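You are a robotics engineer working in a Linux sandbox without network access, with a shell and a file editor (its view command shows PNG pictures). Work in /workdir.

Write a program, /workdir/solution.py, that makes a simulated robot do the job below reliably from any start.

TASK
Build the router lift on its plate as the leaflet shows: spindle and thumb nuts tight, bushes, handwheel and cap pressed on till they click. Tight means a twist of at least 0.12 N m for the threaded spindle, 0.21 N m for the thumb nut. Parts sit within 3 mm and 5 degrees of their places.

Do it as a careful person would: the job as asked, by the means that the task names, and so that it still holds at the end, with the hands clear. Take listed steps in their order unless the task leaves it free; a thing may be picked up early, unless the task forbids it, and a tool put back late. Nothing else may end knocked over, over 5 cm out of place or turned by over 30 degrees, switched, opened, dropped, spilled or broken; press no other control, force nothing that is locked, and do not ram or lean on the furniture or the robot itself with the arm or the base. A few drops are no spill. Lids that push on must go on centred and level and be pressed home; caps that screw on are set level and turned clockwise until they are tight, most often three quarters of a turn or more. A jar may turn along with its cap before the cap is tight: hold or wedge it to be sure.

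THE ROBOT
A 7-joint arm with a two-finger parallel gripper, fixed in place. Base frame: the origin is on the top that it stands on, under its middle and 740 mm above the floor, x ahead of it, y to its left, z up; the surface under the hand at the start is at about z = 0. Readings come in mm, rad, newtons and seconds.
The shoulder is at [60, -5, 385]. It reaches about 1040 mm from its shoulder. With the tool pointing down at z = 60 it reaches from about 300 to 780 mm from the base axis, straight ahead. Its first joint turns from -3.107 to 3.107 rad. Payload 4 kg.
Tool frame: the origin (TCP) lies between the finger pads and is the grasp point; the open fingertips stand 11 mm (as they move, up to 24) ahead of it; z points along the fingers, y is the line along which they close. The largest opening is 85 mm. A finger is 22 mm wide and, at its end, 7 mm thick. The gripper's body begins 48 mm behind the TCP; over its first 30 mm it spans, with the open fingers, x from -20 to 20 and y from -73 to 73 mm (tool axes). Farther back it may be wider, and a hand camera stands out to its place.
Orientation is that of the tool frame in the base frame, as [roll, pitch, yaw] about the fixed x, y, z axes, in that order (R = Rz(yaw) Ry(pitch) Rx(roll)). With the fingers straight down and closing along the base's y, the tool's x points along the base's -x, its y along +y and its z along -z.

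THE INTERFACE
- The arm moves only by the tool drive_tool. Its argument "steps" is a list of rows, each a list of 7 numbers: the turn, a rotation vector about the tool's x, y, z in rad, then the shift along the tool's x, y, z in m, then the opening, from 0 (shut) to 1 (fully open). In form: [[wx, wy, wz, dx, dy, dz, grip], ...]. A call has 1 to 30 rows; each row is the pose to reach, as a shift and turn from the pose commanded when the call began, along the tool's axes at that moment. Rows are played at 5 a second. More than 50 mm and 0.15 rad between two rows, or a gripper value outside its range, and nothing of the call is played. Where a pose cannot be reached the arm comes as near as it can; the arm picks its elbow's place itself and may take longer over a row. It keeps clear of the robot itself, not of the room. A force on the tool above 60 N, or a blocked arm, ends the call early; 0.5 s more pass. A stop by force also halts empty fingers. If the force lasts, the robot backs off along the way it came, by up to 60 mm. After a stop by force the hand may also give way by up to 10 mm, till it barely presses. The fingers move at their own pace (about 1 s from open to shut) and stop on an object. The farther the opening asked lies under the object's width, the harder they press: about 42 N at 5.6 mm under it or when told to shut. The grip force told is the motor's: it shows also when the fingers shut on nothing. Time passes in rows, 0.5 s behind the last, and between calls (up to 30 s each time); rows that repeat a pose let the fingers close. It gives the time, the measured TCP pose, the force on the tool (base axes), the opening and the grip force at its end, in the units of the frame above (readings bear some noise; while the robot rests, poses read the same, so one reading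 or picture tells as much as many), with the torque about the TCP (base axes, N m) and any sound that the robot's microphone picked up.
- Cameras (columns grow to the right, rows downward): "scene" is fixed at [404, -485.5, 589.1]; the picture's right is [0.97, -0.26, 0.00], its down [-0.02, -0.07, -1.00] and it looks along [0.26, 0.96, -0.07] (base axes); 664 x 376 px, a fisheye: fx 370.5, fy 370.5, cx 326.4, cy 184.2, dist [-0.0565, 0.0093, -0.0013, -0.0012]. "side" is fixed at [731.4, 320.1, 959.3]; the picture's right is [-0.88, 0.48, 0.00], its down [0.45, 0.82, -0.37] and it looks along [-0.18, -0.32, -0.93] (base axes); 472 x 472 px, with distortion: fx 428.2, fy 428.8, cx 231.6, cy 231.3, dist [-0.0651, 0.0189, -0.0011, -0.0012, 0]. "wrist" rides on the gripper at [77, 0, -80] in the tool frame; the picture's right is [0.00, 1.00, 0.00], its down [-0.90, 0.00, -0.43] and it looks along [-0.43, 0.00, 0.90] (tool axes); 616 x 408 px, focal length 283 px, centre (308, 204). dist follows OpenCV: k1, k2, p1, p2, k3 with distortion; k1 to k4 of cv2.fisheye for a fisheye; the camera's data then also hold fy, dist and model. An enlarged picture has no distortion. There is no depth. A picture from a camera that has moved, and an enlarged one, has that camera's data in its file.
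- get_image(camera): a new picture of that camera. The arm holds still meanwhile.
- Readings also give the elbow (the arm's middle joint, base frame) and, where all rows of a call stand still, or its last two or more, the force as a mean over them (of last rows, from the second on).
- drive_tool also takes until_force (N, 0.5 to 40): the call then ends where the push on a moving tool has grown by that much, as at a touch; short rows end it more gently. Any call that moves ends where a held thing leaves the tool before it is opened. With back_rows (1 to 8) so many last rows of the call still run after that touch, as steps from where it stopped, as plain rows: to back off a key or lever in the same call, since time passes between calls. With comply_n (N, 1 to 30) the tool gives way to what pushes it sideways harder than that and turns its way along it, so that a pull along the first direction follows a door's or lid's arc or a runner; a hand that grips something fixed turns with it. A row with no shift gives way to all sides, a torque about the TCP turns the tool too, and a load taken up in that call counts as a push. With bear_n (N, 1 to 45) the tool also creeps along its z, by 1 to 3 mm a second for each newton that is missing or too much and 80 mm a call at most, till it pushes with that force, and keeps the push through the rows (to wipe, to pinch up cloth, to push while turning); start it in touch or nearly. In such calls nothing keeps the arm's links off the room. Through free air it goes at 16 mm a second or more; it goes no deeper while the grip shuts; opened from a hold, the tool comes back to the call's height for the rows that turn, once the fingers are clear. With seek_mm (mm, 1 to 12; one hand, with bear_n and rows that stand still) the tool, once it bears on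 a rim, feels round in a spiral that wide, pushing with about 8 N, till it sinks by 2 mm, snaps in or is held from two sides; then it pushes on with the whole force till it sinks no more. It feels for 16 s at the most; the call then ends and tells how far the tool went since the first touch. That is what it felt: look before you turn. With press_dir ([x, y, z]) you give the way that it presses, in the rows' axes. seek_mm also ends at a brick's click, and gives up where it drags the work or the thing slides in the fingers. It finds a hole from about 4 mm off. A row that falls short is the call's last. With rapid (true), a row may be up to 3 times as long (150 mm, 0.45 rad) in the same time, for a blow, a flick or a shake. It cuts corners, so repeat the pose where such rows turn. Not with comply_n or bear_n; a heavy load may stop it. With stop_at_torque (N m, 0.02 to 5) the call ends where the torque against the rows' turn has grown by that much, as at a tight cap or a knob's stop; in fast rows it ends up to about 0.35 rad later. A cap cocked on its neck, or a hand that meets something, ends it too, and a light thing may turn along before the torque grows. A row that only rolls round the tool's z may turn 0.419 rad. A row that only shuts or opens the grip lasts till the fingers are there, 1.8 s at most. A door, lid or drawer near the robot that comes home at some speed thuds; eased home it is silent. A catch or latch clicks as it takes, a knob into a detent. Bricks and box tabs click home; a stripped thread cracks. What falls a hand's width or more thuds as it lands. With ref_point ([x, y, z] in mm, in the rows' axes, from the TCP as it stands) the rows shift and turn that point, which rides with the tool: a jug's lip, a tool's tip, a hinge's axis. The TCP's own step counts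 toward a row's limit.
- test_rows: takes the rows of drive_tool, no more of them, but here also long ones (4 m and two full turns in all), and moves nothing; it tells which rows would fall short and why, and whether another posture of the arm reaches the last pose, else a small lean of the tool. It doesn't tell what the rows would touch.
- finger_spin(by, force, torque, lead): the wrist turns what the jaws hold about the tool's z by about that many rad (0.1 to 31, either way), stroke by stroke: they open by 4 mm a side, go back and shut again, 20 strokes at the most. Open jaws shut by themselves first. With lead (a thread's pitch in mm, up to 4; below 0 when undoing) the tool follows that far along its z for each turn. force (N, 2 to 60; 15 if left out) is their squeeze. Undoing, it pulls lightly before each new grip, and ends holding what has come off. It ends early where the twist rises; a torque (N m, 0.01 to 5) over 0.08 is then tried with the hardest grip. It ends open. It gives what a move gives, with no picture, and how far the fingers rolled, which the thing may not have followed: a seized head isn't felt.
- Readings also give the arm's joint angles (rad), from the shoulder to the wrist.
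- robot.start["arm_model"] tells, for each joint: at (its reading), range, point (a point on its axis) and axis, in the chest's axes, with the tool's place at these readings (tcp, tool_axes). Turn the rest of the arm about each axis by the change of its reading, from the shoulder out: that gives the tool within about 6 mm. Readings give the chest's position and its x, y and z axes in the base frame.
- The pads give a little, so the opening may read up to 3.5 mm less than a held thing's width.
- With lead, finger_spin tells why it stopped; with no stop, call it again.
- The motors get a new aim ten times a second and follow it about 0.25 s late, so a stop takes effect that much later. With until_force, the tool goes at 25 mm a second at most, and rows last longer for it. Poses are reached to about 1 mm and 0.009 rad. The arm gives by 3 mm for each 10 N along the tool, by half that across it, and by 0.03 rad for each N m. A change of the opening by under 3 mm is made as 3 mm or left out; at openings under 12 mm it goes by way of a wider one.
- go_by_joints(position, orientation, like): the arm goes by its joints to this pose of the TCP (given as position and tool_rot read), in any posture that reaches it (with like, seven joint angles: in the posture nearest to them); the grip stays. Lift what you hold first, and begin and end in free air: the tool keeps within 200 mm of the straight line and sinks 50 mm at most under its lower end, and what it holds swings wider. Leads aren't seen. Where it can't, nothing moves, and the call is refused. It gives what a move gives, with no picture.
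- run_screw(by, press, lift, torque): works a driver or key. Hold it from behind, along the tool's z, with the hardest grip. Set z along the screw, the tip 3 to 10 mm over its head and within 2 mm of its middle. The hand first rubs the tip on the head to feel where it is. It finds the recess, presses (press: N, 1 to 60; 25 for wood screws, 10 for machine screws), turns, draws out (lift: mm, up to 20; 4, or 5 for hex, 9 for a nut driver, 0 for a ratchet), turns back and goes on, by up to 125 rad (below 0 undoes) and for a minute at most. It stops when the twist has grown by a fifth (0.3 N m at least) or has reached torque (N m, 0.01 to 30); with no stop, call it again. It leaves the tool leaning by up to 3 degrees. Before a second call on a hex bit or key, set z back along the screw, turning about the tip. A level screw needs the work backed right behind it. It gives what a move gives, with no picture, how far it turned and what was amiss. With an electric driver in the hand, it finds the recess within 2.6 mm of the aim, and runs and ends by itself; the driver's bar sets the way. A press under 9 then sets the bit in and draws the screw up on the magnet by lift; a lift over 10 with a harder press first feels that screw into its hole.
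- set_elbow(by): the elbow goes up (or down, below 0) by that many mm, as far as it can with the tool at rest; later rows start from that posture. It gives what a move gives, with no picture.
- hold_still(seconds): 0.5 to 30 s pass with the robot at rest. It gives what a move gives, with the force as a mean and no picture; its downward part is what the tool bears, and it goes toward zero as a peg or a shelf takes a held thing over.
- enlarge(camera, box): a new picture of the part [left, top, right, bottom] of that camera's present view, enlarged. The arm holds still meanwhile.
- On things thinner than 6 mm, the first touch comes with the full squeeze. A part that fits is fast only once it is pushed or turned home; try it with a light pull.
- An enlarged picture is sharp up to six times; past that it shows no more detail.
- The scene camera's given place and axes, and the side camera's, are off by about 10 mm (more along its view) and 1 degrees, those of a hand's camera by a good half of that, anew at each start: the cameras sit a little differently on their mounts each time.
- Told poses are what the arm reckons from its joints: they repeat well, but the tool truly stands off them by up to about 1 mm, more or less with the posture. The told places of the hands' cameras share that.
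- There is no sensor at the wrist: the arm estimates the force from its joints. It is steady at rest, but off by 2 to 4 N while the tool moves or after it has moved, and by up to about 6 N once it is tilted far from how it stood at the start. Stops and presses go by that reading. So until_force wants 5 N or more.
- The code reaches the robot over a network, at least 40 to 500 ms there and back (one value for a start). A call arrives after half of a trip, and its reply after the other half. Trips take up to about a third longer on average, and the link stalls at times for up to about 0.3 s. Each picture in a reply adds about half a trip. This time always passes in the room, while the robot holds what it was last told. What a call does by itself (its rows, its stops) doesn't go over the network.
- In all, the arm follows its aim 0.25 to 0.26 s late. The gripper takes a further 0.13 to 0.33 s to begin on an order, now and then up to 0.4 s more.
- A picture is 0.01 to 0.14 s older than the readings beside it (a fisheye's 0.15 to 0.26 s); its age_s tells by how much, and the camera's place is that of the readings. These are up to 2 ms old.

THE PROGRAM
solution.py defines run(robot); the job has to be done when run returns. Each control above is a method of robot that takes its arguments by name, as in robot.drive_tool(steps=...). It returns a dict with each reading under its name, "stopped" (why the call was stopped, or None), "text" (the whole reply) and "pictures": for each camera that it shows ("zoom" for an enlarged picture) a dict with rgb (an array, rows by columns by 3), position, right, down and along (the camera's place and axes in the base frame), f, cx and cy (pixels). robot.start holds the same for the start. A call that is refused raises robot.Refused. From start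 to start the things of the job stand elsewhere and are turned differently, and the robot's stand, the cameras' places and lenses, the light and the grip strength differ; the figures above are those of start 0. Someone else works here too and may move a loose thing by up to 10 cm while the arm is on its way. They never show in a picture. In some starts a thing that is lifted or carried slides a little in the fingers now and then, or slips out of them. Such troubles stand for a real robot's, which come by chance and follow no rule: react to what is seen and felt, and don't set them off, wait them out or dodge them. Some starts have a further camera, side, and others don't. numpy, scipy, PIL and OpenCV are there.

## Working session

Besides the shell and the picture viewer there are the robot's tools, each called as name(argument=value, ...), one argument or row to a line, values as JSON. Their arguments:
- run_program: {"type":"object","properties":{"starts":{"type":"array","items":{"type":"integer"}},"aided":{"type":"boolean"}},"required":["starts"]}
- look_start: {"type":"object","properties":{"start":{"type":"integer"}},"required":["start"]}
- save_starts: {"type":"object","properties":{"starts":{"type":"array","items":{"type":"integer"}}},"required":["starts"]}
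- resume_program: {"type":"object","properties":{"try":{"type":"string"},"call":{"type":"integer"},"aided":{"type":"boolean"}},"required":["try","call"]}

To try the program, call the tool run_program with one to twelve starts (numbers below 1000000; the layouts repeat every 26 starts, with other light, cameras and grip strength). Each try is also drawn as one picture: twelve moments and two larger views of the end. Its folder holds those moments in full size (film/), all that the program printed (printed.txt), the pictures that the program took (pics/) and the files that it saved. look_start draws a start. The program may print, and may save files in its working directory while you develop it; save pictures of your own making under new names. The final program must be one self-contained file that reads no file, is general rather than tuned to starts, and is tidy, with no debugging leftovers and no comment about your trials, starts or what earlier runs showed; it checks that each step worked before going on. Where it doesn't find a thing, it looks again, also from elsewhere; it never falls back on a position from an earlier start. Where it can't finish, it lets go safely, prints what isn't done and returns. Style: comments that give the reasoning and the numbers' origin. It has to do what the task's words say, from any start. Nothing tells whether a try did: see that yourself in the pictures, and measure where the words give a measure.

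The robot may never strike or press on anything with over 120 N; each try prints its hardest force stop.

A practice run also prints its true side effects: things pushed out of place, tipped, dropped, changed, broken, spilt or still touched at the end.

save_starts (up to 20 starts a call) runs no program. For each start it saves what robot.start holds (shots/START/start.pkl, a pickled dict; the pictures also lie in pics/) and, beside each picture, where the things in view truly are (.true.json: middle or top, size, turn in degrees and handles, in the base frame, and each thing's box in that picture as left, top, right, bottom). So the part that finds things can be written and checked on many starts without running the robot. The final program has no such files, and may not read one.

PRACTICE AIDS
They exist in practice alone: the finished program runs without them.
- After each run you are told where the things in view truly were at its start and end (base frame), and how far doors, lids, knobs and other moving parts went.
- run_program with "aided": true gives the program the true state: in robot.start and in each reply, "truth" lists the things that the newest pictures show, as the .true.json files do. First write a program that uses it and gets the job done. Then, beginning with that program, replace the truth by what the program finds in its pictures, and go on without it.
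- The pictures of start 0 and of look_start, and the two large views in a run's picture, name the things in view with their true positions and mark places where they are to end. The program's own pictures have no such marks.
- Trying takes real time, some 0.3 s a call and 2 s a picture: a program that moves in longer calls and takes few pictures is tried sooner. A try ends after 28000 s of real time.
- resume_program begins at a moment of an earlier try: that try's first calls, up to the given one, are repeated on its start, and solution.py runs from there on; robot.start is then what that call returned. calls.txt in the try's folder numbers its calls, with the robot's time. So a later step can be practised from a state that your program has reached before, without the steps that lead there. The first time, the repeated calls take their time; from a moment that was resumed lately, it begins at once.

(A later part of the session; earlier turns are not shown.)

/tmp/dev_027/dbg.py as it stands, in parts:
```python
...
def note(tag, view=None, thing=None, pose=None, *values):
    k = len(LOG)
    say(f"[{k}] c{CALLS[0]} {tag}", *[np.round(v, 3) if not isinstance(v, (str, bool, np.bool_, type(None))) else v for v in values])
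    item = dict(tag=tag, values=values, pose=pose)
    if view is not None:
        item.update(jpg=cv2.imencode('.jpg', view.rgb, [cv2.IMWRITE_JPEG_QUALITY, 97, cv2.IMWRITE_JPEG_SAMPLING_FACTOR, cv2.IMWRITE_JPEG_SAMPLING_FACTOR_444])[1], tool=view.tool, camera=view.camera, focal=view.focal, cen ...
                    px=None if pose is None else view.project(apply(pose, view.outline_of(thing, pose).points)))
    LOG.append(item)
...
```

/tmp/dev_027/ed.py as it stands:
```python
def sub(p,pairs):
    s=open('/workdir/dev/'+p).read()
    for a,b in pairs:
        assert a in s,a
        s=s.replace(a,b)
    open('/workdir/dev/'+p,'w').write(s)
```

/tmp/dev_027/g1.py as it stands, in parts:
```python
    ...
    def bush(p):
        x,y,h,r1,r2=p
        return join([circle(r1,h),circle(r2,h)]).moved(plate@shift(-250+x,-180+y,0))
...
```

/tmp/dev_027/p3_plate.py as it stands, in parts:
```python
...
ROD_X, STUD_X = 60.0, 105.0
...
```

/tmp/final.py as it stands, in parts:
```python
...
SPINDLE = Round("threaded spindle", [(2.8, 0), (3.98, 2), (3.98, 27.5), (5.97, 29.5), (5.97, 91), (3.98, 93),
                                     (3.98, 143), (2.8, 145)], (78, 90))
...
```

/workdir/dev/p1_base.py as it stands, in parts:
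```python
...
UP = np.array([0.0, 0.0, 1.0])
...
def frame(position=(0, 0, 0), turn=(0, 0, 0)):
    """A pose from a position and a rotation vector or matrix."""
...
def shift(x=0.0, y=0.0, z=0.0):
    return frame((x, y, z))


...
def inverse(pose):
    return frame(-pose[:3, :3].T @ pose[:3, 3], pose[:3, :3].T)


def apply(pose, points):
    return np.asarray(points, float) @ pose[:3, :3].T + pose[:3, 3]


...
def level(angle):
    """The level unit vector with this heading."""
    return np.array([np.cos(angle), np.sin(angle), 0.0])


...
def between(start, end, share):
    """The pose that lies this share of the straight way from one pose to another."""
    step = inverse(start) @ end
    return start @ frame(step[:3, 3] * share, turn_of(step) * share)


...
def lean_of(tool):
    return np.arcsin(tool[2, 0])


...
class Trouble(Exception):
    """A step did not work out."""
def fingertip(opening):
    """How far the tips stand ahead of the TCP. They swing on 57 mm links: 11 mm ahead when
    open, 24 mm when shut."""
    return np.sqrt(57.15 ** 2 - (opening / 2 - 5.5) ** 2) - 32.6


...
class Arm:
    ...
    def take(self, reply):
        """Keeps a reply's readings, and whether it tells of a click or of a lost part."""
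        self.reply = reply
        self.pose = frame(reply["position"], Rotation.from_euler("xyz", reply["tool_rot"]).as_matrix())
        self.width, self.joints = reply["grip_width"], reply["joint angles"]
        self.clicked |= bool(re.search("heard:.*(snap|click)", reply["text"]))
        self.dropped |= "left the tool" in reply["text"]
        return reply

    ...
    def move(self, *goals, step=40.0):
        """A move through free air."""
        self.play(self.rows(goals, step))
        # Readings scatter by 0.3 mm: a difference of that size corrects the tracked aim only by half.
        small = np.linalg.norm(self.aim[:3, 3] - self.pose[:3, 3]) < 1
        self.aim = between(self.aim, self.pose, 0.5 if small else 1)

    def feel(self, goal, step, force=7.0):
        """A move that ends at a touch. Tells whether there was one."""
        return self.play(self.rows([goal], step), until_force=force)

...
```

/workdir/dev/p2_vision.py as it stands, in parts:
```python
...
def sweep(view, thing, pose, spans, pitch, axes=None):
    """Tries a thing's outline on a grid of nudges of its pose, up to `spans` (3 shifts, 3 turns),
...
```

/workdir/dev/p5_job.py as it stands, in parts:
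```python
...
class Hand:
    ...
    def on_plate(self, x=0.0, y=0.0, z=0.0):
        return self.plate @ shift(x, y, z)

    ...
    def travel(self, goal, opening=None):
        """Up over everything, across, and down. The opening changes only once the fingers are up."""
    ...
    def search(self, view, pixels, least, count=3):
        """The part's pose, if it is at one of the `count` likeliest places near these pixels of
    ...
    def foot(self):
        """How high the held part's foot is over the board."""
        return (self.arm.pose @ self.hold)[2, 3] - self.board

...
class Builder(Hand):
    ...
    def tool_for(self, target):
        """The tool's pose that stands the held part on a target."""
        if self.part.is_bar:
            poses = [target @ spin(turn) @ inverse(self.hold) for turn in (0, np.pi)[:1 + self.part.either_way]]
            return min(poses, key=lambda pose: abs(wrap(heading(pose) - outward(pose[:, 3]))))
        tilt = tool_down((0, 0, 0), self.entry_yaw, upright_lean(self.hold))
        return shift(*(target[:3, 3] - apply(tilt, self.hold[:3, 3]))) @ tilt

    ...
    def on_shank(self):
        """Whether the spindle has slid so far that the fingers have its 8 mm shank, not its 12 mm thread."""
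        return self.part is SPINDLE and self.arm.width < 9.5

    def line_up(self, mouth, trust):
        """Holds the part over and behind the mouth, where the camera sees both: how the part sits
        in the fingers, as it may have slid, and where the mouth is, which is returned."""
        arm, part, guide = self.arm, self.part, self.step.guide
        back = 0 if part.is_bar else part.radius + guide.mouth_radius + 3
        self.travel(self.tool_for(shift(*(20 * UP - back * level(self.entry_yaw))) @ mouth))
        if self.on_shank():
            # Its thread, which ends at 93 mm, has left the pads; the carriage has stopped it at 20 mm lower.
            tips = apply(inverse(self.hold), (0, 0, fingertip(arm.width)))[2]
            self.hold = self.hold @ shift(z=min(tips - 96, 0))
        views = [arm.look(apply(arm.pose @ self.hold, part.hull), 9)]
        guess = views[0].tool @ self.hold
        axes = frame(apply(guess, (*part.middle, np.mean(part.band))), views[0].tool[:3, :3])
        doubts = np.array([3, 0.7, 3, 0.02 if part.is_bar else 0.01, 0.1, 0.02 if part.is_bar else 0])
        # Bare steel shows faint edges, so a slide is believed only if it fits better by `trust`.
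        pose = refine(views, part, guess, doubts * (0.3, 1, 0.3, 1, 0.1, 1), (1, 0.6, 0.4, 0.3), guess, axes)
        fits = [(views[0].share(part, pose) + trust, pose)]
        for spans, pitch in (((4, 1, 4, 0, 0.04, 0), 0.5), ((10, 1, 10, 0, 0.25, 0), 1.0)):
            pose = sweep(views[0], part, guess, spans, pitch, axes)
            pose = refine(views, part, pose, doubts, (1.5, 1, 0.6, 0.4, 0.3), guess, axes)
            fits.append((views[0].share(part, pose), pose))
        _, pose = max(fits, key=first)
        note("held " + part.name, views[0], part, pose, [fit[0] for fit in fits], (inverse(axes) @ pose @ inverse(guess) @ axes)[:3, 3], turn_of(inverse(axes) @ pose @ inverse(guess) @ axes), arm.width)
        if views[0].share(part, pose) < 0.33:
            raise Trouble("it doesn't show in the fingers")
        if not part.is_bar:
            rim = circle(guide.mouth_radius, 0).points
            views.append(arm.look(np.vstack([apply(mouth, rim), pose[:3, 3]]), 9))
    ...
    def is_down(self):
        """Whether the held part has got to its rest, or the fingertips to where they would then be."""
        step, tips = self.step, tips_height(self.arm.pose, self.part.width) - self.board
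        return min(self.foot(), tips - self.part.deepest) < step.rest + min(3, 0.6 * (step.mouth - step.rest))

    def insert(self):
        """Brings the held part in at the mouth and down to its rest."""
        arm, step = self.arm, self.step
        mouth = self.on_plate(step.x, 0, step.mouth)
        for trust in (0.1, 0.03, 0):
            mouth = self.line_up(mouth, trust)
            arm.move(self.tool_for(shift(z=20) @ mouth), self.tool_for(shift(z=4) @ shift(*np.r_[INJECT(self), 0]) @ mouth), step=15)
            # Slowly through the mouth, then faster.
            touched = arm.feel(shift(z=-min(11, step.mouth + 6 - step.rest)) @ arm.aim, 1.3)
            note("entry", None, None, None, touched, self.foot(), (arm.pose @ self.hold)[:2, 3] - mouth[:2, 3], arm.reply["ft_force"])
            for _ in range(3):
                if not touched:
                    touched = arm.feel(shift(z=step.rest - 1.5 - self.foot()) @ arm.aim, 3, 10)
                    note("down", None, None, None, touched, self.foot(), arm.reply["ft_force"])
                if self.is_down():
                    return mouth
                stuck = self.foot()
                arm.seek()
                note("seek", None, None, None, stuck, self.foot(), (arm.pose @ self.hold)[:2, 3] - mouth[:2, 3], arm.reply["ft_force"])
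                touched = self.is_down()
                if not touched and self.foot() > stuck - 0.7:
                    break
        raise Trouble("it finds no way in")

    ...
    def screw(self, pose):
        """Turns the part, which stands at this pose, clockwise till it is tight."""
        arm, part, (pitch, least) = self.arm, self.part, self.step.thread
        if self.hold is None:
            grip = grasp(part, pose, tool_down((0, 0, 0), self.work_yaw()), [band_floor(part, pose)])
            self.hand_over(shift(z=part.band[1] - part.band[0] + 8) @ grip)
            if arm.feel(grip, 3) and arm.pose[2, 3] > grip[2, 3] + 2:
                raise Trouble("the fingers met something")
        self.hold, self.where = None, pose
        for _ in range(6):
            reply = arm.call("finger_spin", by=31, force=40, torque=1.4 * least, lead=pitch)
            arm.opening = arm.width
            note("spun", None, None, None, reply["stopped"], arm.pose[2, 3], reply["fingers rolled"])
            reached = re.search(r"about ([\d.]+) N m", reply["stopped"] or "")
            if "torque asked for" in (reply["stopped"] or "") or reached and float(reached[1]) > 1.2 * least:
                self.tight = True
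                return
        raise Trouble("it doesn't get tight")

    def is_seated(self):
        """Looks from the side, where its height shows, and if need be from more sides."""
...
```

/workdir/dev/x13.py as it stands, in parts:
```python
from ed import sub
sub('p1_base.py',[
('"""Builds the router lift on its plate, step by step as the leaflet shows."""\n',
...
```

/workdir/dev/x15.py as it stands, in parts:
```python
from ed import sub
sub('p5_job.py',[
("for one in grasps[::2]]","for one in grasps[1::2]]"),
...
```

```bash
cd /workdir/dev; cut -c1-230 ../runs/028_start110/log.txt | sed -n 1,130p | grep -v "^\[.*\] c[0-9]* \(above\|beside\|search\)" | head -100
```

```text
STATE ([[-0.707583, -0.706631, 0.0, 540.989646], [0.706631, -0.707583, 0.0, 17.24514], [0.0, 0.0, 1.0, 19.11667], [0.0, 0.0, 0.0, 1.0]], [[0.001355, -0.908105, -0.418741, 74.791082], [0.999998, 0.001967, -0.001029, 0.271171], [0.0
STEP 8 threaded spindle call 1 t 654.0 real 0
[0] c1 leaflet
[1] c3 held threaded spindle [0.461 0.361 0.421] [-0.444 -0.146 -0.258] [0.004 0.002 0.   ] 8.0
[2] c4 sight carriage 0.921 [-0.596 -0.343 -0.095]
[3] c6 entry True 72.206 [4.895 4.098] [-1.2 -0.8 -0.3]
   <7 drive_tool> the tool went since the first touch: [-3.4, -15.5, -74.4] [0.051, 0.784, -0.056, 1.656, 0.23, 0.777, 0.565] [542.7, 5.0, 137.2]
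[4] c7 seek 72.206 -1.186 [ -4.349 -27.483] [-0.7  0.9  8.4]
   <12 finger_spin> fingers rolled: 0.0 [-0.058, 0.789, -0.138, 1.723, 0.159, 0.641, 0.616] [541.6, 17.5, 121.0]
   <12 finger_spin> strokes: 0 [-0.058, 0.789, -0.138, 1.723, 0.159, 0.641, 0.616] [541.6, 17.5, 121.0]
   <12 finger_spin> stopped: the jaws are shut, and hold nothing [-0.058, 0.789, -0.138, 1.723, 0.159, 0.641, 0.616] [541.6, 17.5, 121.0]
[5] c12 spun the jaws are shut, and hold nothing 121.0 0.0
   <13 finger_spin> fingers rolled: 0.0 [-0.058, 0.789, -0.138, 1.723, 0.159, 0.641, 0.616] [541.6, 17.5, 121.0]
   <13 finger_spin> strokes: 0 [-0.058, 0.789, -0.138, 1.723, 0.159, 0.641, 0.616] [541.6, 17.5, 121.0]
   <13 finger_spin> stopped: the jaws are shut, and hold nothing [-0.058, 0.789, -0.138, 1.723, 0.159, 0.641, 0.616] [541.6, 17.5, 121.0]
[6] c13 spun the jaws are shut, and hold nothing 121.0 0.0
   <14 finger_spin> fingers rolled: 0.0 [-0.058, 0.789, -0.138, 1.723, 0.159, 0.641, 0.616] [541.6, 17.5, 121.0]
   <14 finger_spin> strokes: 0 [-0.058, 0.789, -0.138, 1.723, 0.159, 0.641, 0.616] [541.6, 17.5, 121.0]
   <14 finger_spin> stopped: the jaws are shut, and hold nothing [-0.058, 0.789, -0.138, 1.723, 0.159, 0.641, 0.616] [541.6, 17.5, 121.0]
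[7] c14 spun the jaws are shut, and hold nothing 121.0 0.0
   <15 finger_spin> fingers rolled: 0.0 [-0.058, 0.789, -0.138, 1.723, 0.159, 0.641, 0.616] [541.6, 17.5, 121.0]
   <15 finger_spin> strokes: 0 [-0.058, 0.789, -0.138, 1.723, 0.159, 0.641, 0.616] [541.6, 17.5, 121.0]
   <15 finger_spin> stopped: the jaws are shut, and hold nothing [-0.058, 0.789, -0.138, 1.723, 0.159, 0.641, 0.616] [541.6, 17.5, 121.0]
[8] c15 spun the jaws are shut, and hold nothing 121.0 0.0
   <16 finger_spin> fingers rolled: 0.0 [-0.058, 0.789, -0.138, 1.723, 0.159, 0.641, 0.616] [541.6, 17.5, 121.0]
   <16 finger_spin> strokes: 0 [-0.058, 0.789, -0.138, 1.723, 0.159, 0.641, 0.616] [541.6, 17.5, 121.0]
   <16 finger_spin> stopped: the jaws are shut, and hold nothing [-0.058, 0.789, -0.138, 1.723, 0.159, 0.641, 0.616] [541.6, 17.5, 121.0]
[9] c16 spun the jaws are shut, and hold nothing 121.0 0.0
   <17 finger_spin> fingers rolled: 0.0 [-0.058, 0.789, -0.138, 1.723, 0.159, 0.641, 0.616] [541.6, 17.5, 121.0]
   <17 finger_spin> strokes: 0 [-0.058, 0.789, -0.138, 1.723, 0.159, 0.641, 0.616] [541.6, 17.5, 121.0]
   <17 finger_spin> stopped: the jaws are shut, and hold nothing [-0.058, 0.789, -0.138, 1.723, 0.159, 0.641, 0.616] [541.6, 17.5, 121.0]
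[10] c17 spun the jaws are shut, and hold nothing 121.0 0.0
TROUBLE it doesn't get tight
[11] c21 sight threaded spindle 0.448 [ 0.084 -0.199 -0.024]
[19] c38 grasps 76 0 -10.375
[20] c42 drag True -3.634 75 -0.001 0.0 [-0.1  2.   0.8]
[21] c43 dragged [-51.272  51.854  -3.934] [ 1.5  0.2 11.5]
[31] c66 grasps 78 10 15.125
[32] c66 plan 11.625 14.0 3.115 0.16 11.351
[33] c70 sight threaded spindle 0.309 [-0.023  0.037 -2.923]
[34] c73 gripped 11.2 39.9 0.16 11.351 -3.168
[44] c108 grasps 76 52 29.125
[45] c108 plan 14.375 14.0 3.14 0.95 13.231
[46] c112 sight threaded spindle 0.452 [ 0.029 -0.022  0.401]
[47] c115 gripped 11.2 39.9 0.95 13.231 -3.143
[48] c119 held threaded spindle [0.503 0.387 0.531] [-6.634  0.06   6.561] [ 0.021 -0.06   0.   ] 11.2
[49] c120 sight carriage 0.838 [-0.316 -0.512 -0.078]
[50] c122 entry True 57.592 [ 0.282 -0.08 ] [-1.2  1.4  0.1]
   <123 drive_tool> the tool went since the first touch: [-0.7, -0.7, -2.4] [0.197, 1.033, -0.087, 1.063, 0.34, 1.546, 0.421] [559.9, 33.2, 180.9]
[51] c123 seek 57.592 54.915 [-0.299 -0.937] [-0.3  0.4  6.2]
[52] c124 down True 54.917 [-0.8  1.4 -0.2]
   <125 drive_tool> the tool went since the first touch: [0.6, 0.4, -2.2] [0.202, 1.037, -0.086, 1.066, 0.347, 1.539, 0.443] [560.2, 33.8, 178.9]
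[53] c125 seek 54.917 53.028 [-0.417 -0.586] [-1.6  0.3  8.2]
[54] c126 down True 53.069 [-1.5  1.   1.9]
   <127 drive_tool> the tool went since the first touch: [-1.0, -0.6, -1.9] [0.202, 1.031, -0.077, 1.079, 0.339, 1.525, 0.422] [559.3, 33.4, 176.8]
[55] c127 seek 53.069 50.738 [-0.368 -0.828] [0.5 1.6 6.4]
[56] c129 held threaded spindle [0.517 0.549 0.496] [0.631 0.052 1.466] [-0.012  0.007  0.   ] 11.2
[57] c130 sight carriage 0.82 [ 0.044 -0.243 -0.056]
[58] c132 entry False 53.337 [ 0.619 -0.472] [-0.1  1.9 -1. ]
[59] c133 down True 48.712 [ 0.2  1.  -0.2]
   <134 drive_tool> the tool went since the first touch: [0.6, 0.0, -2.1] [0.206, 1.044, -0.068, 1.059, 0.328, 1.534, 0.435] [561.3, 34.5, 174.2]
[60] c134 seek 48.712 46.562 [ 1.637 -0.242] [-0.9  1.6  4.8]
[61] c135 down True 46.812 [-1.5  1.  -0.2]
   <136 drive_tool> the tool went since the first touch: [-1.1, -0.7, -2.2] [0.209, 1.04, -0.063, 1.079, 0.332, 1.517, 0.438] [559.5, 32.8, 172.2]
[62] c136 seek 46.812 44.561 [ 0.398 -2.504] [-0.9  1.   6.5]
[63] c137 down True 44.686 [-1.   1.9 -0.3]
   <138 drive_tool> the tool went since the first touch: [0.2, -0.3, -2.3] [0.206, 1.042, -0.061, 1.079, 0.323, 1.513, 0.438] [559.1, 32.6, 169.8]
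[64] c138 seek 44.686 42.065 [-0.32  -1.775] [-0.3  2.4  5.2]
[65] c140 held threaded spindle [0.374 0.432 0.429] [-3.897 -0.181 -1.985] [ 0.012 -0.036 -0.   ] 11.2
[66] c141 sight carriage 0.845 [-0.055  0.055 -0.105]
[67] c143 entry False 52.956 [-0.339 -0.556] [-0.4  0.9 -0.4]
[68] c144 down True 45.509 [-0.1  0.7  0.1]
   <145 drive_tool> the tool went since the first touch: [3.9, 8.4, -63.1] [0.206, 1.058, -0.061, 1.218, 0.318, 1.239, 0.367] [565.7, 43.4, 106.9]
   <145 drive_tool> stopped in row 2: it sank and bears again, or is held from two sides; the commanded pose is now the measured one [0.206, 1.058, -0.061, 1.218, 0.318, 1.239, 0.367] [565.7, 43.4, 106.9]
[69] c145 seek 45.509 -19.819 [13.868 12.05 ] [0.1 1.5 0.6]
[79] c168 grasps 78 0 -20.875
TROUBLE the hand can't get at it
[89] c192 grasps 78 0 -20.875
TROUBLE the hand can't get at it
[97] c210 grasps 78 0 -22.625
```

```bash
cd /workdir/runs; grep -H "held threaded" 0[12]*/log.txt | sed 's/\/log.txt//' | cut -c1-170 | awk '{print}' | tail -90
```

```text
017_start4:[79] c184 held threaded spindle 0.536 [-0.47  -0.201  0.25 ] [-0.002  0.001 -0.   ] 11.5
017_start5:[79] c184 held threaded spindle 0.471 [-0.764 -0.029  0.612] [ 0.001 -0.018  0.   ] 11.1
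017_start6:[79] c184 held threaded spindle 0.556 [-0.691  0.043  0.551] [-0.003 -0.001 -0.   ] 11.5
017_start9:[79] c184 held threaded spindle 0.401 [0.575 0.072 0.317] [ 0.006 -0.019 -0.   ] 11.5
019_start0:[81] c189 held threaded spindle [0.69  0.686] [0.083 0.063 0.876] [-0.004 -0.     0.   ] 11.6
019_start1:[78] c185 held threaded spindle [0.598 0.594] [-0.006 -0.204  1.098] [-0.001  0.005 -0.   ] 11.6
019_start11:[78] c185 held threaded spindle [0.632 0.468] [-2.191 -0.323  3.481] [-0.     0.018  0.   ] 11.6
019_start2:[86] c195 held threaded spindle [0.593 0.597] [0.353 0.039 0.952] [0.008 0.003 0.   ] 11.5
019_start30:[99] c259 held threaded spindle [0.596 0.431] [-0.228 -0.072  1.922] [ 0.001  0.005 -0.   ] 11.6
019_start6:[219] c481 held threaded spindle [0.498 0.491] [-0.704 -0.053  2.211] [0.003 0.001 0.   ] 11.5
019_start8:[80] c187 held threaded spindle [0.512 0.321] [-4.663  0.564 -0.904] [-0.002 -0.055 -0.   ] 11.2
019_start8:[88] c197 held threaded spindle [0.529 0.339] [ 2.77  -0.465  0.469] [ 0.     0.032 -0.   ] 11.2
020_start10:[81] c211 held threaded spindle [0.678 0.604 0.455] [-0.666 -0.052  0.456] [-0.009  0.006 -0.   ] 11.2
020_start6:[77] c201 held threaded spindle [0.592 0.495 0.419] [-0.216 -0.024  0.477] [-0.001  0.006 -0.   ] 11.5
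020_start8:[78] c200 held threaded spindle [0.586 0.521 0.355] [-0.077 -0.11   0.896] [ 0.008 -0.001  0.   ] 11.2
020_start9:[78] c202 held threaded spindle [0.542 0.432 0.483] [-0.228  0.354  0.651] [0.01  0.006 0.   ] 11.5
021_start27:[89] c283 held threaded spindle [0.672 0.599 0.602] [-0.51  -0.133 -0.018] [ 0.     0.008 -0.   ] 11.6
021_start28:[78] c240 held threaded spindle [0.534 0.45  0.4  ] [-0.421  0.292  0.765] [ 0.007  0.005 -0.   ] 11.6
021_start29:[78] c240 held threaded spindle [0.656 0.632 0.401] [ 0.338 -0.408  1.123] [-0.002  0.007  0.   ] 11.2
021_start30:[108] c359 held threaded spindle [0.731 0.466 0.421] [-0.192 -0.04   0.813] [ 0.009 -0.001 -0.   ] 11.6
021_start31:[107] c356 held threaded spindle [0.627 0.452 0.469] [-0.387 -0.215 -0.013] [ 0.005  0.006 -0.   ] 11.2
021_start32:[85] c272 held threaded spindle [0.62  0.508 0.539] [-0.793 -0.39   1.03 ] [-0.003  0.003 -0.   ] 11.1
021_start35:[93] c298 held threaded spindle [0.672 0.561 0.498] [ 0.503 -0.061  0.056] [ 0.004  0.003 -0.   ] 11.5
024_start26:[206] c493 held threaded spindle [0.46  0.473 0.483] [-3.111 -0.033  5.426] [-0.007  0.046  0.   ] 11.5
024_start26:[215] c504 held threaded spindle [0.141 0.161 0.167] [ 5.748 -1.525 -0.79 ] [-0.009 -0.143  0.   ] 11.2
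024_start27:[144] c363 held threaded spindle [0.702 0.612 0.612] [-0.095 -0.189 -0.06 ] [-0.001  0.009 -0.   ] 11.6
024_start28:[105] c235 held threaded spindle [0.56  0.453 0.356] [-0.468  0.227  0.465] [ 0.005  0.005 -0.   ] 11.6
024_start29:[105] c235 held threaded spindle [0.716 0.637 0.393] [-0.135 -0.21   0.561] [-0.007  0.004  0.   ] 11.2
024_start30:[137] c345 held threaded spindle [0.684 0.602 0.453] [-0.328  0.35   0.692] [ 0.008  0.009 -0.   ] 11.6
024_start32:[138] c321 held threaded spindle [0.62  0.507 0.5  ] [-0.565 -0.319  0.41 ] [-0.006  0.005 -0.   ] 11.5
024_start34:[218] c557 held threaded spindle [0.575 0.61  0.61 ] [-0.475  0.006  6.788] [-0.005 -0.015 -0.   ] 11.3
024_start35:[130] c304 held threaded spindle [0.674 0.585 0.502] [ 0.686  0.06  -0.445] [-0.008  0.004 -0.   ] 11.5
024_start36:[127] c289 held threaded spindle [0.659 0.566 0.576] [-0.267 -0.224  0.195] [-0.005  0.005  0.   ] 11.2
025_start52:[107] c243 held threaded spindle [0.651 0.602 0.458] [-0.283 -0.336  0.833] [-0.008  0.001  0.   ] 11.5
025_start53:[107] c239 held threaded spindle [0.642 0.554 0.47 ] [-0.385  0.125  0.382] [ 0.007  0.01  -0.   ] 11.6
025_start54:[107] c241 held threaded spindle [0.527 0.475 0.475] [ 0.27  -0.242  0.608] [-0.001 -0.004  0.   ] 11.5
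025_start55:[107] c239 held threaded spindle [0.632 0.508 0.528] [-0.427 -0.021  0.803] [-0.001  0.016 -0.   ] 11.2
025_start56:[107] c239 held threaded spindle [0.681 0.587 0.448] [-0.357  0.066  0.648] [0.005 0.009 0.   ] 11.7
025_start57:[109] c239 held threaded spindle [0.671 0.612 0.445] [-0.564 -0.342  0.713] [-0.002  0.004  0.   ] 11.2
025_start58:[176] c410 held threaded spindle [0.553 0.462 0.424] [-0.38   0.024  0.934] [ 0.006  0.004 -0.   ] 11.6
025_start60:[107] c237 held threaded spindle [0.716 0.636 0.511] [-0.407 -0.418  0.441] [0.   0.01 0.  ] 11.2
025_start61:[107] c239 held threaded spindle [0.724 0.482 0.539] [ 0.199 -0.132  0.153] [ 0.004  0.005 -0.   ] 11.7
025_start62:[256] c592 held threaded spindle [0.676 0.588 0.528] [-0.309 -0.227  0.843] [-0.002  0.006 -0.   ] 11.3
025_start63:[107] c239 held threaded spindle [0.499 0.394 0.414] [ 0.803 -0.202 -0.454] [-0.006 -0.003  0.   ] 11.5
025_start64:[107] c237 held threaded spindle [0.661 0.565 0.571] [-0.159 -0.135 -0.078] [-0.002  0.004  0.   ] 11.1
026_start78:[112] c254 held threaded spindle [0.63  0.686 0.594] [-2.422  0.078  4.151] [-0.001  0.025 -0.   ] 11.6
026_start79:[119] c267 held threaded spindle [0.679 0.608 0.587] [0.134 0.225 0.423] [0.01 0.01 0.  ] 11.5
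026_start80:[112] c256 held threaded spindle [0.643 0.606 0.454] [ 0.515 -0.003  0.581] [ 0.006  0.003 -0.   ] 11.2
026_start81:[115] c262 held threaded spindle [0.747 0.598 0.373] [-0.183  0.068  0.612] [0.009 0.01  0.   ] 11.2
026_start84:[114] c254 held threaded spindle [0.646 0.552 0.401] [-0.736  0.304  0.341] [-0.001  0.001 -0.   ] 11.5
026_start86:[145] c345 held threaded spindle [0.685 0.588 0.584] [-0.145 -0.062  0.378] [-0.006  0.007  0.   ] 11.2
026_start87:[114] c260 held threaded spindle [0.721 0.649 0.645] [-0.685 -0.003  0.676] [ 0.006  0.007 -0.   ] 11.5
026_start88:[112] c249 held threaded spindle [0.651 0.556 0.556] [-0.369  0.022  0.788] [-0.004  0.01   0.   ] 11.2
026_start89:[115] c261 held threaded spindle [0.555 0.463 0.415] [0.282 0.031 0.522] [ 0.    -0.005  0.   ] 11.7
026_start90:[120] c272 held threaded spindle [0.712 0.608 0.535] [0.56  0.126 0.656] [ 0.007  0.002 -0.   ] 11.2
027_start104:[118] c269 held threaded spindle [0.669 0.641 0.334] [-0.326  0.262  0.252] [0.008 0.007 0.   ] 11.2
027_start105:[117] c267 held threaded spindle [0.664 0.55  0.498] [-0.71   0.164  0.19 ] [0.007 0.012 0.   ] 11.5
027_start106:[112] c254 held threaded spindle [0.654 0.542 0.411] [-0.218  0.041  0.421] [0.003 0.007 0.   ] 11.7
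027_start107:[180] c422 held threaded spindle [0.535 0.517 0.472] [ 0.418 -0.506  0.544] [ 0.001  0.001 -0.   ] 11.2
027_start108:[108] c236 held threaded spindle [0.685 0.585 0.554] [0.394 0.013 0.28 ] [ 0.006  0.001 -0.   ] 11.6
027_start109:[143] c350 held threaded spindle [0.738 0.652 0.644] [-0.05   0.28   0.666] [ 0.016  0.014 -0.   ] 11.2
027_start110:[137] c325 held threaded spindle [0.48  0.42  0.316] [-0.173 -0.153  0.048] [-0.011  0.001  0.   ] 8.0
027_start112:[117] c262 held threaded spindle [0.554 0.473 0.31 ] [-0.287  0.314  0.606] [-0.007  0.009 -0.   ] 11.2
027_start113:[126] c296 held threaded spindle [0.727 0.609 0.62 ] [ 0.155 -0.004 -0.027] [ 0.002  0.008 -0.   ] 11.5
027_start115:[124] c280 held threaded spindle [0.655 0.56  0.378] [-0.885  0.121  0.768] [0.01  0.006 0.   ] 11.5
027_start116:[108] c238 held threaded spindle [0.566 0.466 0.445] [ 0.214 -0.203 -0.462] [-0.003  0.     0.   ] 11.2
028_start110:[1] c3 held threaded spindle [0.461 0.361 0.421] [-0.444 -0.146 -0.258] [0.004 0.002 0.   ] 8.0
028_start110:[48] c119 held threaded spindle [0.503 0.387 0.531] [-6.634  0.06   6.561] [ 0.021 -0.06   0.   ] 11.2
028_start110:[56] c129 held threaded spindle [0.517 0.549 0.496] [0.631 0.052 1.466] [-0.012  0.007  0.   ] 11.2
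028_start110:[65] c140 held threaded spindle [0.374 0.432 0.429] [-3.897 -0.181 -1.985] [ 0.012 -0.036 -0.   ] 11.2
```

```bash
cd /workdir/dev; cat d17.py; cat p2_vision.py | sed -n 1,330p
```

```text
exec(open('ol.py').read())
ims=[]
L0=load('027s110'); hold0=inverse(L0[137]['tool'])@L0[137]['pose']
for r,i in (('027s110',137),('028s110',1)):
    L=load(r); plate,_=state('027s110'); v=view_of(L[i]); g=v.tool@hold0; part=SPINDLE
    print(r,'tool',apply(inverse(plate),v.tool[:3,3]).round(1),'foot guess',apply(inverse(plate),g[:3,3]).round(1))
    res=[]
    for dz in range(0,66,4):
        guess=g@shift(z=-dz); axes=frame(apply(g,(0,0,84)),v.tool[:3,:3])
        p=sweep(v,part,guess,(4,1,2,0,0.2,0),0.7,axes); p=refine([v],part,p,(3,.7,3,.01,.1,0),(1.5,1,.6,.4,.3),guess,axes)
        res.append((v.share(part,p),dz,p))
    print([(d,round(s,2)) for s,d,p in res])
    s,d,p=max(res,key=first); print(s,d,apply(inverse(plate),p[:3,3]).round(1),tilt_of(p),apply(inverse(p),apply(v.tool,(0,0,fingertip(8)))))
    ims.append(over(L[i],v,part,p)[...,::-1])
cv2.imwrite('/workdir/tmp/m.png',np.hstack(ims))


# ---------------------------------------------------------------- seeing: edges against outlines

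# An outline with fewer points in the picture than this fits anywhere.
FEWEST_POINTS = 20


class Outline:
    """Points on a thing's sharp edges, with the edges' directions."""

    def __init__(self, points, tangents):
        self.points, self.tangents = np.asarray(points, float), np.asarray(tangents, float)

    def moved(self, pose):
        return Outline(apply(pose, self.points), self.tangents @ pose[:3, :3].T)

    def only(self, keep):
        return Outline(self.points[keep], self.tangents[keep])

    def seen_from(self, eye):
        return self


def circle(radius, z, x=0.0, y=0.0):
    count = int(np.clip(4 * radius, 32, 80))
    angle = (np.arange(count) + 0.5) * 2 * np.pi / count
    cos, sin, flat = np.cos(angle), np.sin(angle), np.zeros(count)
    return Outline(np.c_[x + radius * cos, y + radius * sin, z + flat], np.c_[-sin, cos, flat])


def line(start, end, spacing):
    start, end = np.array(start, float), np.array(end, float)
    length = np.linalg.norm(end - start)
    count = max(2, int(length / spacing))
    share = (np.arange(count)[:, None] + 0.5) / count
    return Outline(start + share * (end - start), np.tile((end - start) / length, (count, 1)))


def polygon(corners, z, spacing=4.0):
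    return join(line((*corners[k - 1], z), (*corners[k], z), spacing) for k in range(len(corners)))


def rectangle(x0, x1, y0, y1, z):
    return polygon([(x0, y0), (x1, y0), (x1, y1), (x0, y1)], z)


def join(outlines):
    outlines = list(outlines)
    return Outline(np.vstack([one.points for one in outlines]), np.vstack([one.tangents for one in outlines]))


def blur(image, sigma):
    return cv2.GaussianBlur(image, (0, 0), sigma)


def sample(image, pixels):
    """Values between pixels; zero outside the image."""
    flat = pixels.reshape(-1, pixels.shape[-2], 2).astype(np.float32)
    values = cv2.remap(image, flat[..., 0], flat[..., 1], cv2.INTER_LINEAR)
    return values.reshape(pixels.shape[:-1] + image.shape[2:])


def peaks(image, count, apart):
    """The highest values of an image, so many pixels apart, as (value, (column, row))."""
    image = image.copy()
    for _ in range(count):
        _, value, _, pixel = cv2.minMaxLoc(image)
        cv2.circle(image, pixel, apart, -1e9, -1)
        yield value, pixel


def stitched(one, other, axis):
    """Two pictures side by side, the second's exposure matched to the first's along the seam."""
    gain = np.median((one.take(-1, axis) + 1.0) / (other.take(0, axis) + 1.0), axis=0)
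    return np.concatenate([one, (other * gain).clip(0, 255).astype(np.uint8)], axis)


def edge_field(tones):
    """Each pixel's edge as (cos, sin) of twice its direction, scaled by the contrast round about.
    So faint and strong edges count alike, and it doesn't matter which side is the brighter: on
    bare metal that changes with every view. Also returns the gradient that grain alone makes."""
    gx, gy = (cv2.Sobel(tones, cv2.CV_32F, dx, 1 - dx, scale=0.125) for dx in (1, 0))
    xx, yy, xy = (gx * gx).sum(2), (gy * gy).sum(2), (gx * gy).sum(2)
    energy = xx + yy
    grain = max(float(np.sqrt(np.median(np.append(energy[energy > 0], 0)))), 0.015)
    field = np.dstack([xx - yy, 2 * xy]) / (blur(energy, 2.5) + (3 * grain) ** 2)[..., None]
    return field.astype(np.float32), grain


def doubled(normals):
    """Directions in the form that the edge field has."""
    return np.c_[normals[:, 0] ** 2 - normals[:, 1] ** 2, 2 * normals[:, 0] * normals[:, 1]]


class View:
    """One picture of the hand camera, with the tool's pose at that moment."""

    def __init__(self, picture, mount):
        self.rgb = picture["rgb"]
        axes = np.array([picture["right"], picture["down"], picture["along"]], float).T
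        # The picture tells its pose more finely than the joint readings do.
        self.tool = frame(picture["position"], Rotation.from_matrix(axes).as_matrix()) @ inverse(TOLD_MOUNT)
        self.camera = self.tool @ mount
        self.focal = picture["f"]
        self.centre = np.array([picture["cx"], picture["cy"]]) - 0.5
        # The root evens out the grain of dark and bright places.
        self.tones = blur(np.sqrt(self.rgb.astype(np.float32) + 4), 0.9)
        self.field, self.grain = edge_field(self.tones)
        self.news = np.ones(self.rgb.shape[:2], np.float32)

    def shifted(self, way):
        """The same picture, as if the camera had stood so much farther."""
        view = copy(self)
        view.camera = shift(*way) @ self.camera
        return view

    def project(self, points, camera=None):
        seen = apply(inverse(self.camera if camera is None else camera), points)
        return seen[..., :2] / np.maximum(seen[..., 2:], 1.0) * self.focal + self.centre

    def on_plane(self, pixels, z):
        """The points of a level plane that show at these pixels."""
        slopes = (np.asarray(pixels) - self.centre) / self.focal
        rays = slopes @ self.camera[:3, :2].T + self.camera[:3, 2]
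        return self.camera[:3, 3] + rays * (z - self.camera[2, 3]) / rays[..., 2:]

    def changes_since(self, before, z):
        """Compares this picture with an earlier one from the same place. `news` then tells where
        edges have come or gone; returns pixels amid those places, the plainest first."""
        height, width = self.rgb.shape[:2]
        pixels = np.dstack(np.meshgrid(np.arange(width), np.arange(height)))
        # Details only, as the exposure varies. The hand is back within 2 mm of its place: the
        # room is matched by way of the plane, and the fingers, which go along, as they are.
        now, then = (view.tones - blur(view.tones, 4) for view in (self, before))
        excess, slack = np.inf, np.ones((3, 3), np.uint8)
        for old in (sample(then, before.project(self.on_plane(pixels, z))), then):
            beyond = np.maximum(now - cv2.dilate(old, slack), cv2.erode(old, slack) - now).clip(0)
            excess = np.minimum(excess, blur(np.linalg.norm(beyond, axis=2), 2))
        # In units of 0.25 tones, which grain and faint shadows stay under.
        excess = (excess - 3 * np.median(excess)) / 0.25
        self.news = cv2.dilate(excess.clip(0, 1), np.ones((7, 7), np.uint8))
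        amount = blur((excess - 1).clip(0, 4), 10)
        self.patches = cv2.connectedComponents(np.uint8(amount > 0.1))[1]
        return [pixel for score, pixel in peaks(amount, 40, 50) if score > 0.2]

    def patch(self, pixel):
        """The same picture, with no other change than the patch in which such a pixel lies."""
        view = copy(self)
        view.news = self.news * (self.patches == self.patches[pixel[::-1]])
        return view

    def novelty(self, thing, pose):
        """How much of a thing's outline lies where the picture has changed."""
        pixels = self.project(apply(pose, self.outline_of(thing, pose).points))
        return float(sample(self.news, pixels).mean()) if len(pixels) else 0.0

    def inside(self, pixels, border=3):
        height, width = self.rgb.shape[:2]
        return ((pixels >= border) & (pixels < (width - border, height - border))).all(-1)

    def pixels_per_mm(self, points):
        return self.focal / max(float(np.median(apply(inverse(self.camera), points)[..., 2])), 20.0)

    def outline_of(self, thing, pose):
        """The edges of a thing at this pose that lie in the picture, in its own frame.
        Edges that run towards the camera have no direction there and are left out."""
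        eye = apply(inverse(pose), self.camera[:3, 3])
        outline = thing.seen_from(eye)
        rays = outline.points - eye
        across = abs((rays * outline.tangents).sum(1)) < 0.96 * np.linalg.norm(rays, axis=1)
        return outline.only(across & self.inside(self.project(apply(pose, outline.points))))

    def trace(self, outline):
        """Where an outline (base frame) shows, and its unit normals there."""
        pixels = self.project(outline.points)
        along = self.project(outline.points + 0.1 * outline.tangents) - pixels
        along /= np.linalg.norm(along, axis=1, keepdims=True) + 1e-12
        return pixels, np.c_[along[:, 1], -along[:, 0]]

    def edges_near(self, outline, reach):
        """For each point the clearest edge within `reach` mm that runs its way:
        (where, normal, whether there is one)."""
        pixels, normals = self.trace(outline)
        span = max(reach * self.pixels_per_mm(outline.points), 1.5)
        offsets = np.arange(-np.ceil(span) - 1, np.ceil(span) + 1.1, 0.5)
        probes = pixels[:, None] + normals[:, None] * offsets[:, None]
        slope = np.linalg.norm(np.gradient(sample(self.tones, probes), 0.5, axis=1), axis=2)
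        aligned = (sample(self.field, probes) * doubled(normals)[:, None]).sum(2)
        left, middle, right = slope[:, :-2], slope[:, 1:-1], slope[:, 2:]
        peak = (middle >= left) & (middle > right) & (middle > 2.5 * self.grain) & (aligned[:, 1:-1] > 0.2)
        worth = np.sqrt(middle) * peak * np.exp(-(offsets[1:-1] / span) ** 2) * (abs(offsets[1:-1]) <= span)
        rows, best = np.arange(len(pixels)), worth.argmax(1)
        a, b, c = left[rows, best], middle[rows, best], right[rows, best]
        offset = offsets[1:-1][best] + 0.25 * np.clip((a - c) / (a - 2 * b + c - 1e-9), -1, 1)
        found = (worth[rows, best] > 0) & self.inside(pixels, span + 3)
        return pixels + normals * offset[:, None], normals, found

    def share(self, thing, pose):
        """How much of a thing's outline lies on edges, to a quarter of a mm or a pixel."""
        outline = self.outline_of(thing, pose).moved(pose)
        if len(outline.points) < FEWEST_POINTS:
            return 0.0
        near = max(0.25 * self.pixels_per_mm(outline.points), 0.8)
        edges, _, found = self.edges_near(outline, 0.3)
        return float(np.mean(found & (np.linalg.norm(edges - self.project(outline.points), axis=1) < near)))

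    def from_above(self, centre, half, grid):
        """The edge field of a square of the level plane through `centre`, as a map."""
        steps = np.arange(-half, half + 1) * grid
        x, y = np.meshgrid(centre[0] + steps, centre[1] + steps)
        pixels = self.project(np.dstack([x, y, np.full(x.shape, centre[2])]))
        fine = self.pixels_per_mm([centre]) * grid
        tones = sample(blur(self.tones, 0.4 * fine) if fine > 1.5 else self.tones, pixels)
        valid = cv2.erode(self.inside(pixels).astype(np.uint8), np.ones((5, 5), np.uint8))
        field = blur(edge_field(tones)[0] * (valid * sample(self.news, pixels))[..., None], 0.8)
        return field / np.maximum(np.linalg.norm(field, axis=2, keepdims=True), 1)


def nudged(pose, change, axes=None):
    """A pose shifted along, and turned about, the axes of a frame (its own, if none is given)."""
    axes = pose if axes is None else axes
    return axes @ frame(change[:3], change[3:]) @ inverse(axes) @ pose


def softened(misses, knee):
    """Misses for least squares: beyond the knee they grow only slowly, so wrong edges weigh little."""
    return np.sign(misses) * np.sqrt(np.log1p((misses / knee) ** 2)) * knee


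def minimise(costs, values, rounds=15):
    """Least squares in steps from the given values, which are in units of their expected errors."""
    return values + least_squares(lambda step: costs(values + step), np.zeros(len(values)), max_nfev=rounds).x


def scan(view, thing, attitudes, centre, span, grid, count):
    """The best places for a thing within `span` of a centre, as (score, pose). Each attitude is
    a pose of the thing about that centre; its outline, cast from the camera onto the level plane
    through the centre, is slid over the picture's map of that plane."""
    eye, stencils = view.camera[:3, 3], []
    for attitude in attitudes:
        pose = shift(*centre) @ attitude
        outline = thing.seen_from(apply(inverse(pose), eye)).moved(pose)
        here, ahead = (eye[:2] + (points - eye)[:, :2] * (centre[2] - eye[2]) / (points - eye)[:, 2:]
                       for points in (outline.points, outline.points + outline.tangents))
        # An edge weighs as much as it is long on the map.
        weights = -doubled(ahead - here) / (np.linalg.norm(ahead - here, axis=1, keepdims=True) + 1e-6)
        stencils.append((np.round((here - centre[:2]) / grid).astype(int), weights))
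    margin, half = max(int(abs(cells).max()) for cells, _ in stencils), int(span / grid)
    field = view.from_above(centre, half + margin, grid)
    best = np.full((2 * half + 1,) * 2, -np.inf, np.float32)
    which = np.zeros(best.shape, int)
    for index, (cells, weights) in enumerate(stencils):
        stencil = np.zeros((2 * margin + 1, 2 * margin + 1, 2), np.float32)
        np.add.at(stencil, (cells[:, 1] + margin, cells[:, 0] + margin), weights)
        # Edges that fall together count once. A cell counts for the pose by what it shows above
        # the 0.3 that clutter gives, so that neither large nor small outlines are favoured.
        stencil /= np.maximum(np.linalg.norm(stencil, axis=2, keepdims=True), 1)
        score = cv2.matchTemplate(field, stencil, cv2.TM_CCORR) - 0.3 * np.linalg.norm(stencil, axis=2).sum()
        which[score > best] = index
        best = np.maximum(best, score)
    return [(score, shift((column - half) * grid, (row - half) * grid) @ shift(*centre) @ attitudes[which[row, column]])
            for score, (column, row) in peaks(best, count, 3)]


def sweep(view, thing, pose, spans, pitch, axes=None):
    """Tries a thing's outline on a grid of nudges of its pose, up to `spans` (3 shifts, 3 turns),
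    so fine that its points move by `pitch` mm from one to the next. Returns the best pose."""
    outline = view.outline_of(thing, pose)
    if len(outline.points) < FEWEST_POINTS:
        return pose
    pixels, normals = view.trace(outline.moved(pose))
    scale = view.pixels_per_mm(apply(pose, outline.points))
    motions, grids = [], []
    for axis in np.flatnonzero(spans):
        change = np.eye(6)[axis] * spans[axis]
        motion = (view.project(apply(nudged(pose, change, axes), outline.points))
                  - view.project(apply(nudged(pose, -change, axes), outline.points))) / 2
        steps = int(np.ceil(np.linalg.norm(motion, axis=1).max() / scale / pitch))
        motions.append(motion / spans[axis])
        grids.append(np.linspace(-spans[axis], spans[axis], 2 * steps + 1))
    changes = np.stack(np.meshgrid(*grids), -1).reshape(-1, len(grids))
    field = blur(view.field, max(0.6 * pitch * scale, 0.5))
    wanted, motions = doubled(normals), np.array(motions)
    scores = np.concatenate([
        (sample(field, pixels + np.tensordot(changes[k:k + 4000], motions, 1)) * wanted).sum((1, 2))
        for k in range(0, len(changes), 4000)])
    best = np.zeros(6)
    best[np.flatnonzero(spans)] = changes[scores.argmax()]
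    return nudged(pose, best, axes)


def refine(views, thing, pose, doubts, reaches=(0.6, 0.4, 0.3), prior=None, axes=None):
    """Fits a thing's pose to the edges near its outline, within shrinking reaches (mm). `doubts`
    tells how far each of the six nudges may be expected to go from the prior pose (0: not at all)."""
    doubts = np.asarray(doubts, float)
    free = np.flatnonzero(doubts)
    prior = pose if prior is None else prior
    axes = prior if axes is None else axes

    def posed(values):
        change = np.zeros(6)
        change[free] = values * doubts[free]
        return nudged(prior, change, axes)

    away = inverse(axes) @ pose @ inverse(prior) @ axes
    values = np.r_[away[:3, 3], turn_of(away)][free] / doubts[free]
    for reach in reaches:
        pose, sights = posed(values), []
        for view in views:
            outline = view.outline_of(thing, pose)
            if len(outline.points) >= FEWEST_POINTS:
                edges, normals, found = view.edges_near(outline.moved(pose), reach)
                scale = view.pixels_per_mm(apply(pose, outline.points))
                sights.append((view, outline.points[found], edges[found], normals[found] / scale))

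        def costs(nudges):
            # A point that misses by 0.3 mm costs as much as a nudge by one doubt.
            moved = posed(nudges)
            misses = [((view.project(apply(moved, points)) - edges) * normals).sum(1)
                      for view, points, edges, normals in sights]
            return np.concatenate([softened(miss, reach / 3) / 0.3 for miss in misses] + [nudges])

        values = minimise(costs, values)
    return posed(values)
```

```bash
cd /workdir/dev; cp -r /workdir/dev /tmp/dev_028; grep -n "ROD_X *=\|STUD_X" p3_plate.py | head -3; cat > /tmp/e1.py <<'EOF'
from ed import sub
sub('p1_base.py',[
('''        self.width, self.joints = reply["grip_width"], reply["joint angles"]
''','''        self.width, self.joints, self.force = reply["grip_width"], reply["joint angles"], reply["ft_force"]
'''),
('''        small = np.linalg.norm(self.aim[:3, 3] - self.pose[:3, 3]) < 1
        self.aim = between(self.aim, self.pose, 0.5 if small else 1)
''','''        # Above twice the force reading's error, a difference is the arm giving way instead.
        small = np.linalg.norm(self.aim[:3, 3] - self.pose[:3, 3]) < 1
        if np.linalg.norm(self.force) < 12:
            self.aim = between(self.aim, self.pose, 0.5 if small else 1)
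'''),
])
sub('p5_job.py',[
('''    def line_up(self, mouth, trust):
''','''    def feel_slide(self):
        """Finds how far the spindle has slid, by setting its tip on the carriage between nut and
        bush. It can't be more than the 67 mm of it that stood above the fingertips."""
        arm, unslid = self.arm, self.tool_for(self.on_plate(ROD_X / 2, 3, self.step.mouth))
        self.travel(shift(z=70) @ unslid)
        if not arm.feel(shift(z=-12) @ unslid, 3):
            raise Trouble("it is no longer in the fingers")
        note("felt", None, None, None, self.foot() - self.step.mouth, arm.width, arm.force)
        self.hold = self.hold @ shift(z=self.step.mouth - self.foot())

    def line_up(self, mouth, trust):
'''),
('''        self.travel(self.tool_for(shift(*(20 * UP - back * level(self.entry_yaw))) @ mouth))
        if self.on_shank():
            # Its thread, which ends at 93 mm, has left the pads; the carriage has stopped it at 20 mm lower.
            tips = apply(inverse(self.hold), (0, 0, fingertip(arm.width)))[2]
            self.hold = self.hold @ shift(z=min(tips - 96, 0))
''','''        behind = shift(*(20 * UP - back * level(self.entry_yaw))) @ mouth
        self.travel(self.tool_for(behind))
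        # The spindle's crests look all alike. Where there is doubt, its slide is felt and not seen.
        free, lean = np.ones(6), lean_of(arm.aim)
        if part is SPINDLE and (self.on_shank() or trust < 0.1 or abs(lean) > 0.35):
            self.feel_slide()
            arm.move(shift(z=20) @ arm.aim, self.tool_for(behind), step=15)
            free[2] = 0.2
'''),
('''        axes = frame(apply(guess, (*part.middle, np.mean(part.band))), views[0].tool[:3, :3])
        doubts = np.array([3, 0.7, 3, 0.02 if part.is_bar else 0.01, 0.1, 0.02 if part.is_bar else 0])
''','''        axes = frame(apply(guess, (*part.middle, np.mean(part.band))), views[0].tool[:3, :3])
        axes = axes @ frame(turn=(0, -lean, 0))
        doubts = free * (3, 0.7, 3, 0.02 if part.is_bar else 0.01, 0.1, 0.02 if part.is_bar else 0)
'''),
('''            pose = sweep(views[0], part, guess, spans, pitch, axes)
''','''            pose = sweep(views[0], part, guess, free * spans, pitch, axes)
'''),
('''                touched = self.is_down()
                if not touched and self.foot() > stuck - 0.7:
                    break
''','''                touched, missed = self.is_down(), self.foot() < step.seat - 8
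                if missed or not touched and self.foot() > stuck - 0.7:
                    break
'''),
('''                self.tight = True
                return
''','''                self.tight = True
                return
            if "hold nothing" in stopped:
                break
'''),
('''            reached = re.search(r"about ([\\d.]+) N m", reply["stopped"] or "")
            if "torque asked for" in (reply["stopped"] or "") or reached and float(reached[1]) > 1.2 * least:
''','''            stopped = reply["stopped"] or ""
            reached = re.search(r"about ([\\d.]+) N m", stopped)
            if "torque asked for" in stopped or reached and float(reached[1]) > 1.2 * least:
'''),
])
EOF
python3 /tmp/e1.py 2>&1 || PYTHONPATH=. python3 /tmp/e1.py; grep -n "def move" -A 10 p1_base.py; ls pl*.txt; cat pl5.txt 2>/dev/null | head
```

```text
9:ROD_X, STUD_X = 60.0, 105.0
Traceback (most recent call last):
  File "/tmp/e1.py", line 1, in <module>
    from ed import sub
ModuleNotFoundError: No module named 'ed'
221:    def move(self, *goals, step=40.0):
222-        """A move through free air."""
223-        self.play(self.rows(goals, step))
224-        # Readings scatter by 0.3 mm: a difference of that size corrects the tracked aim only by half.
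225-        # Above twice the force reading's error, a difference is the arm giving way instead.
226-        small = np.linalg.norm(self.aim[:3, 3] - self.pose[:3, 3]) < 1
227-        if np.linalg.norm(self.force) < 12:
228-            self.aim = between(self.aim, self.pose, 0.5 if small else 1)
229-
230-    def feel(self, goal, step, force=7.0):
231-        """A move that ends at a touch. Tells whether there was one."""
pl0.txt
pl1.txt
pl2.txt
pl3.txt
pl4.txt
```

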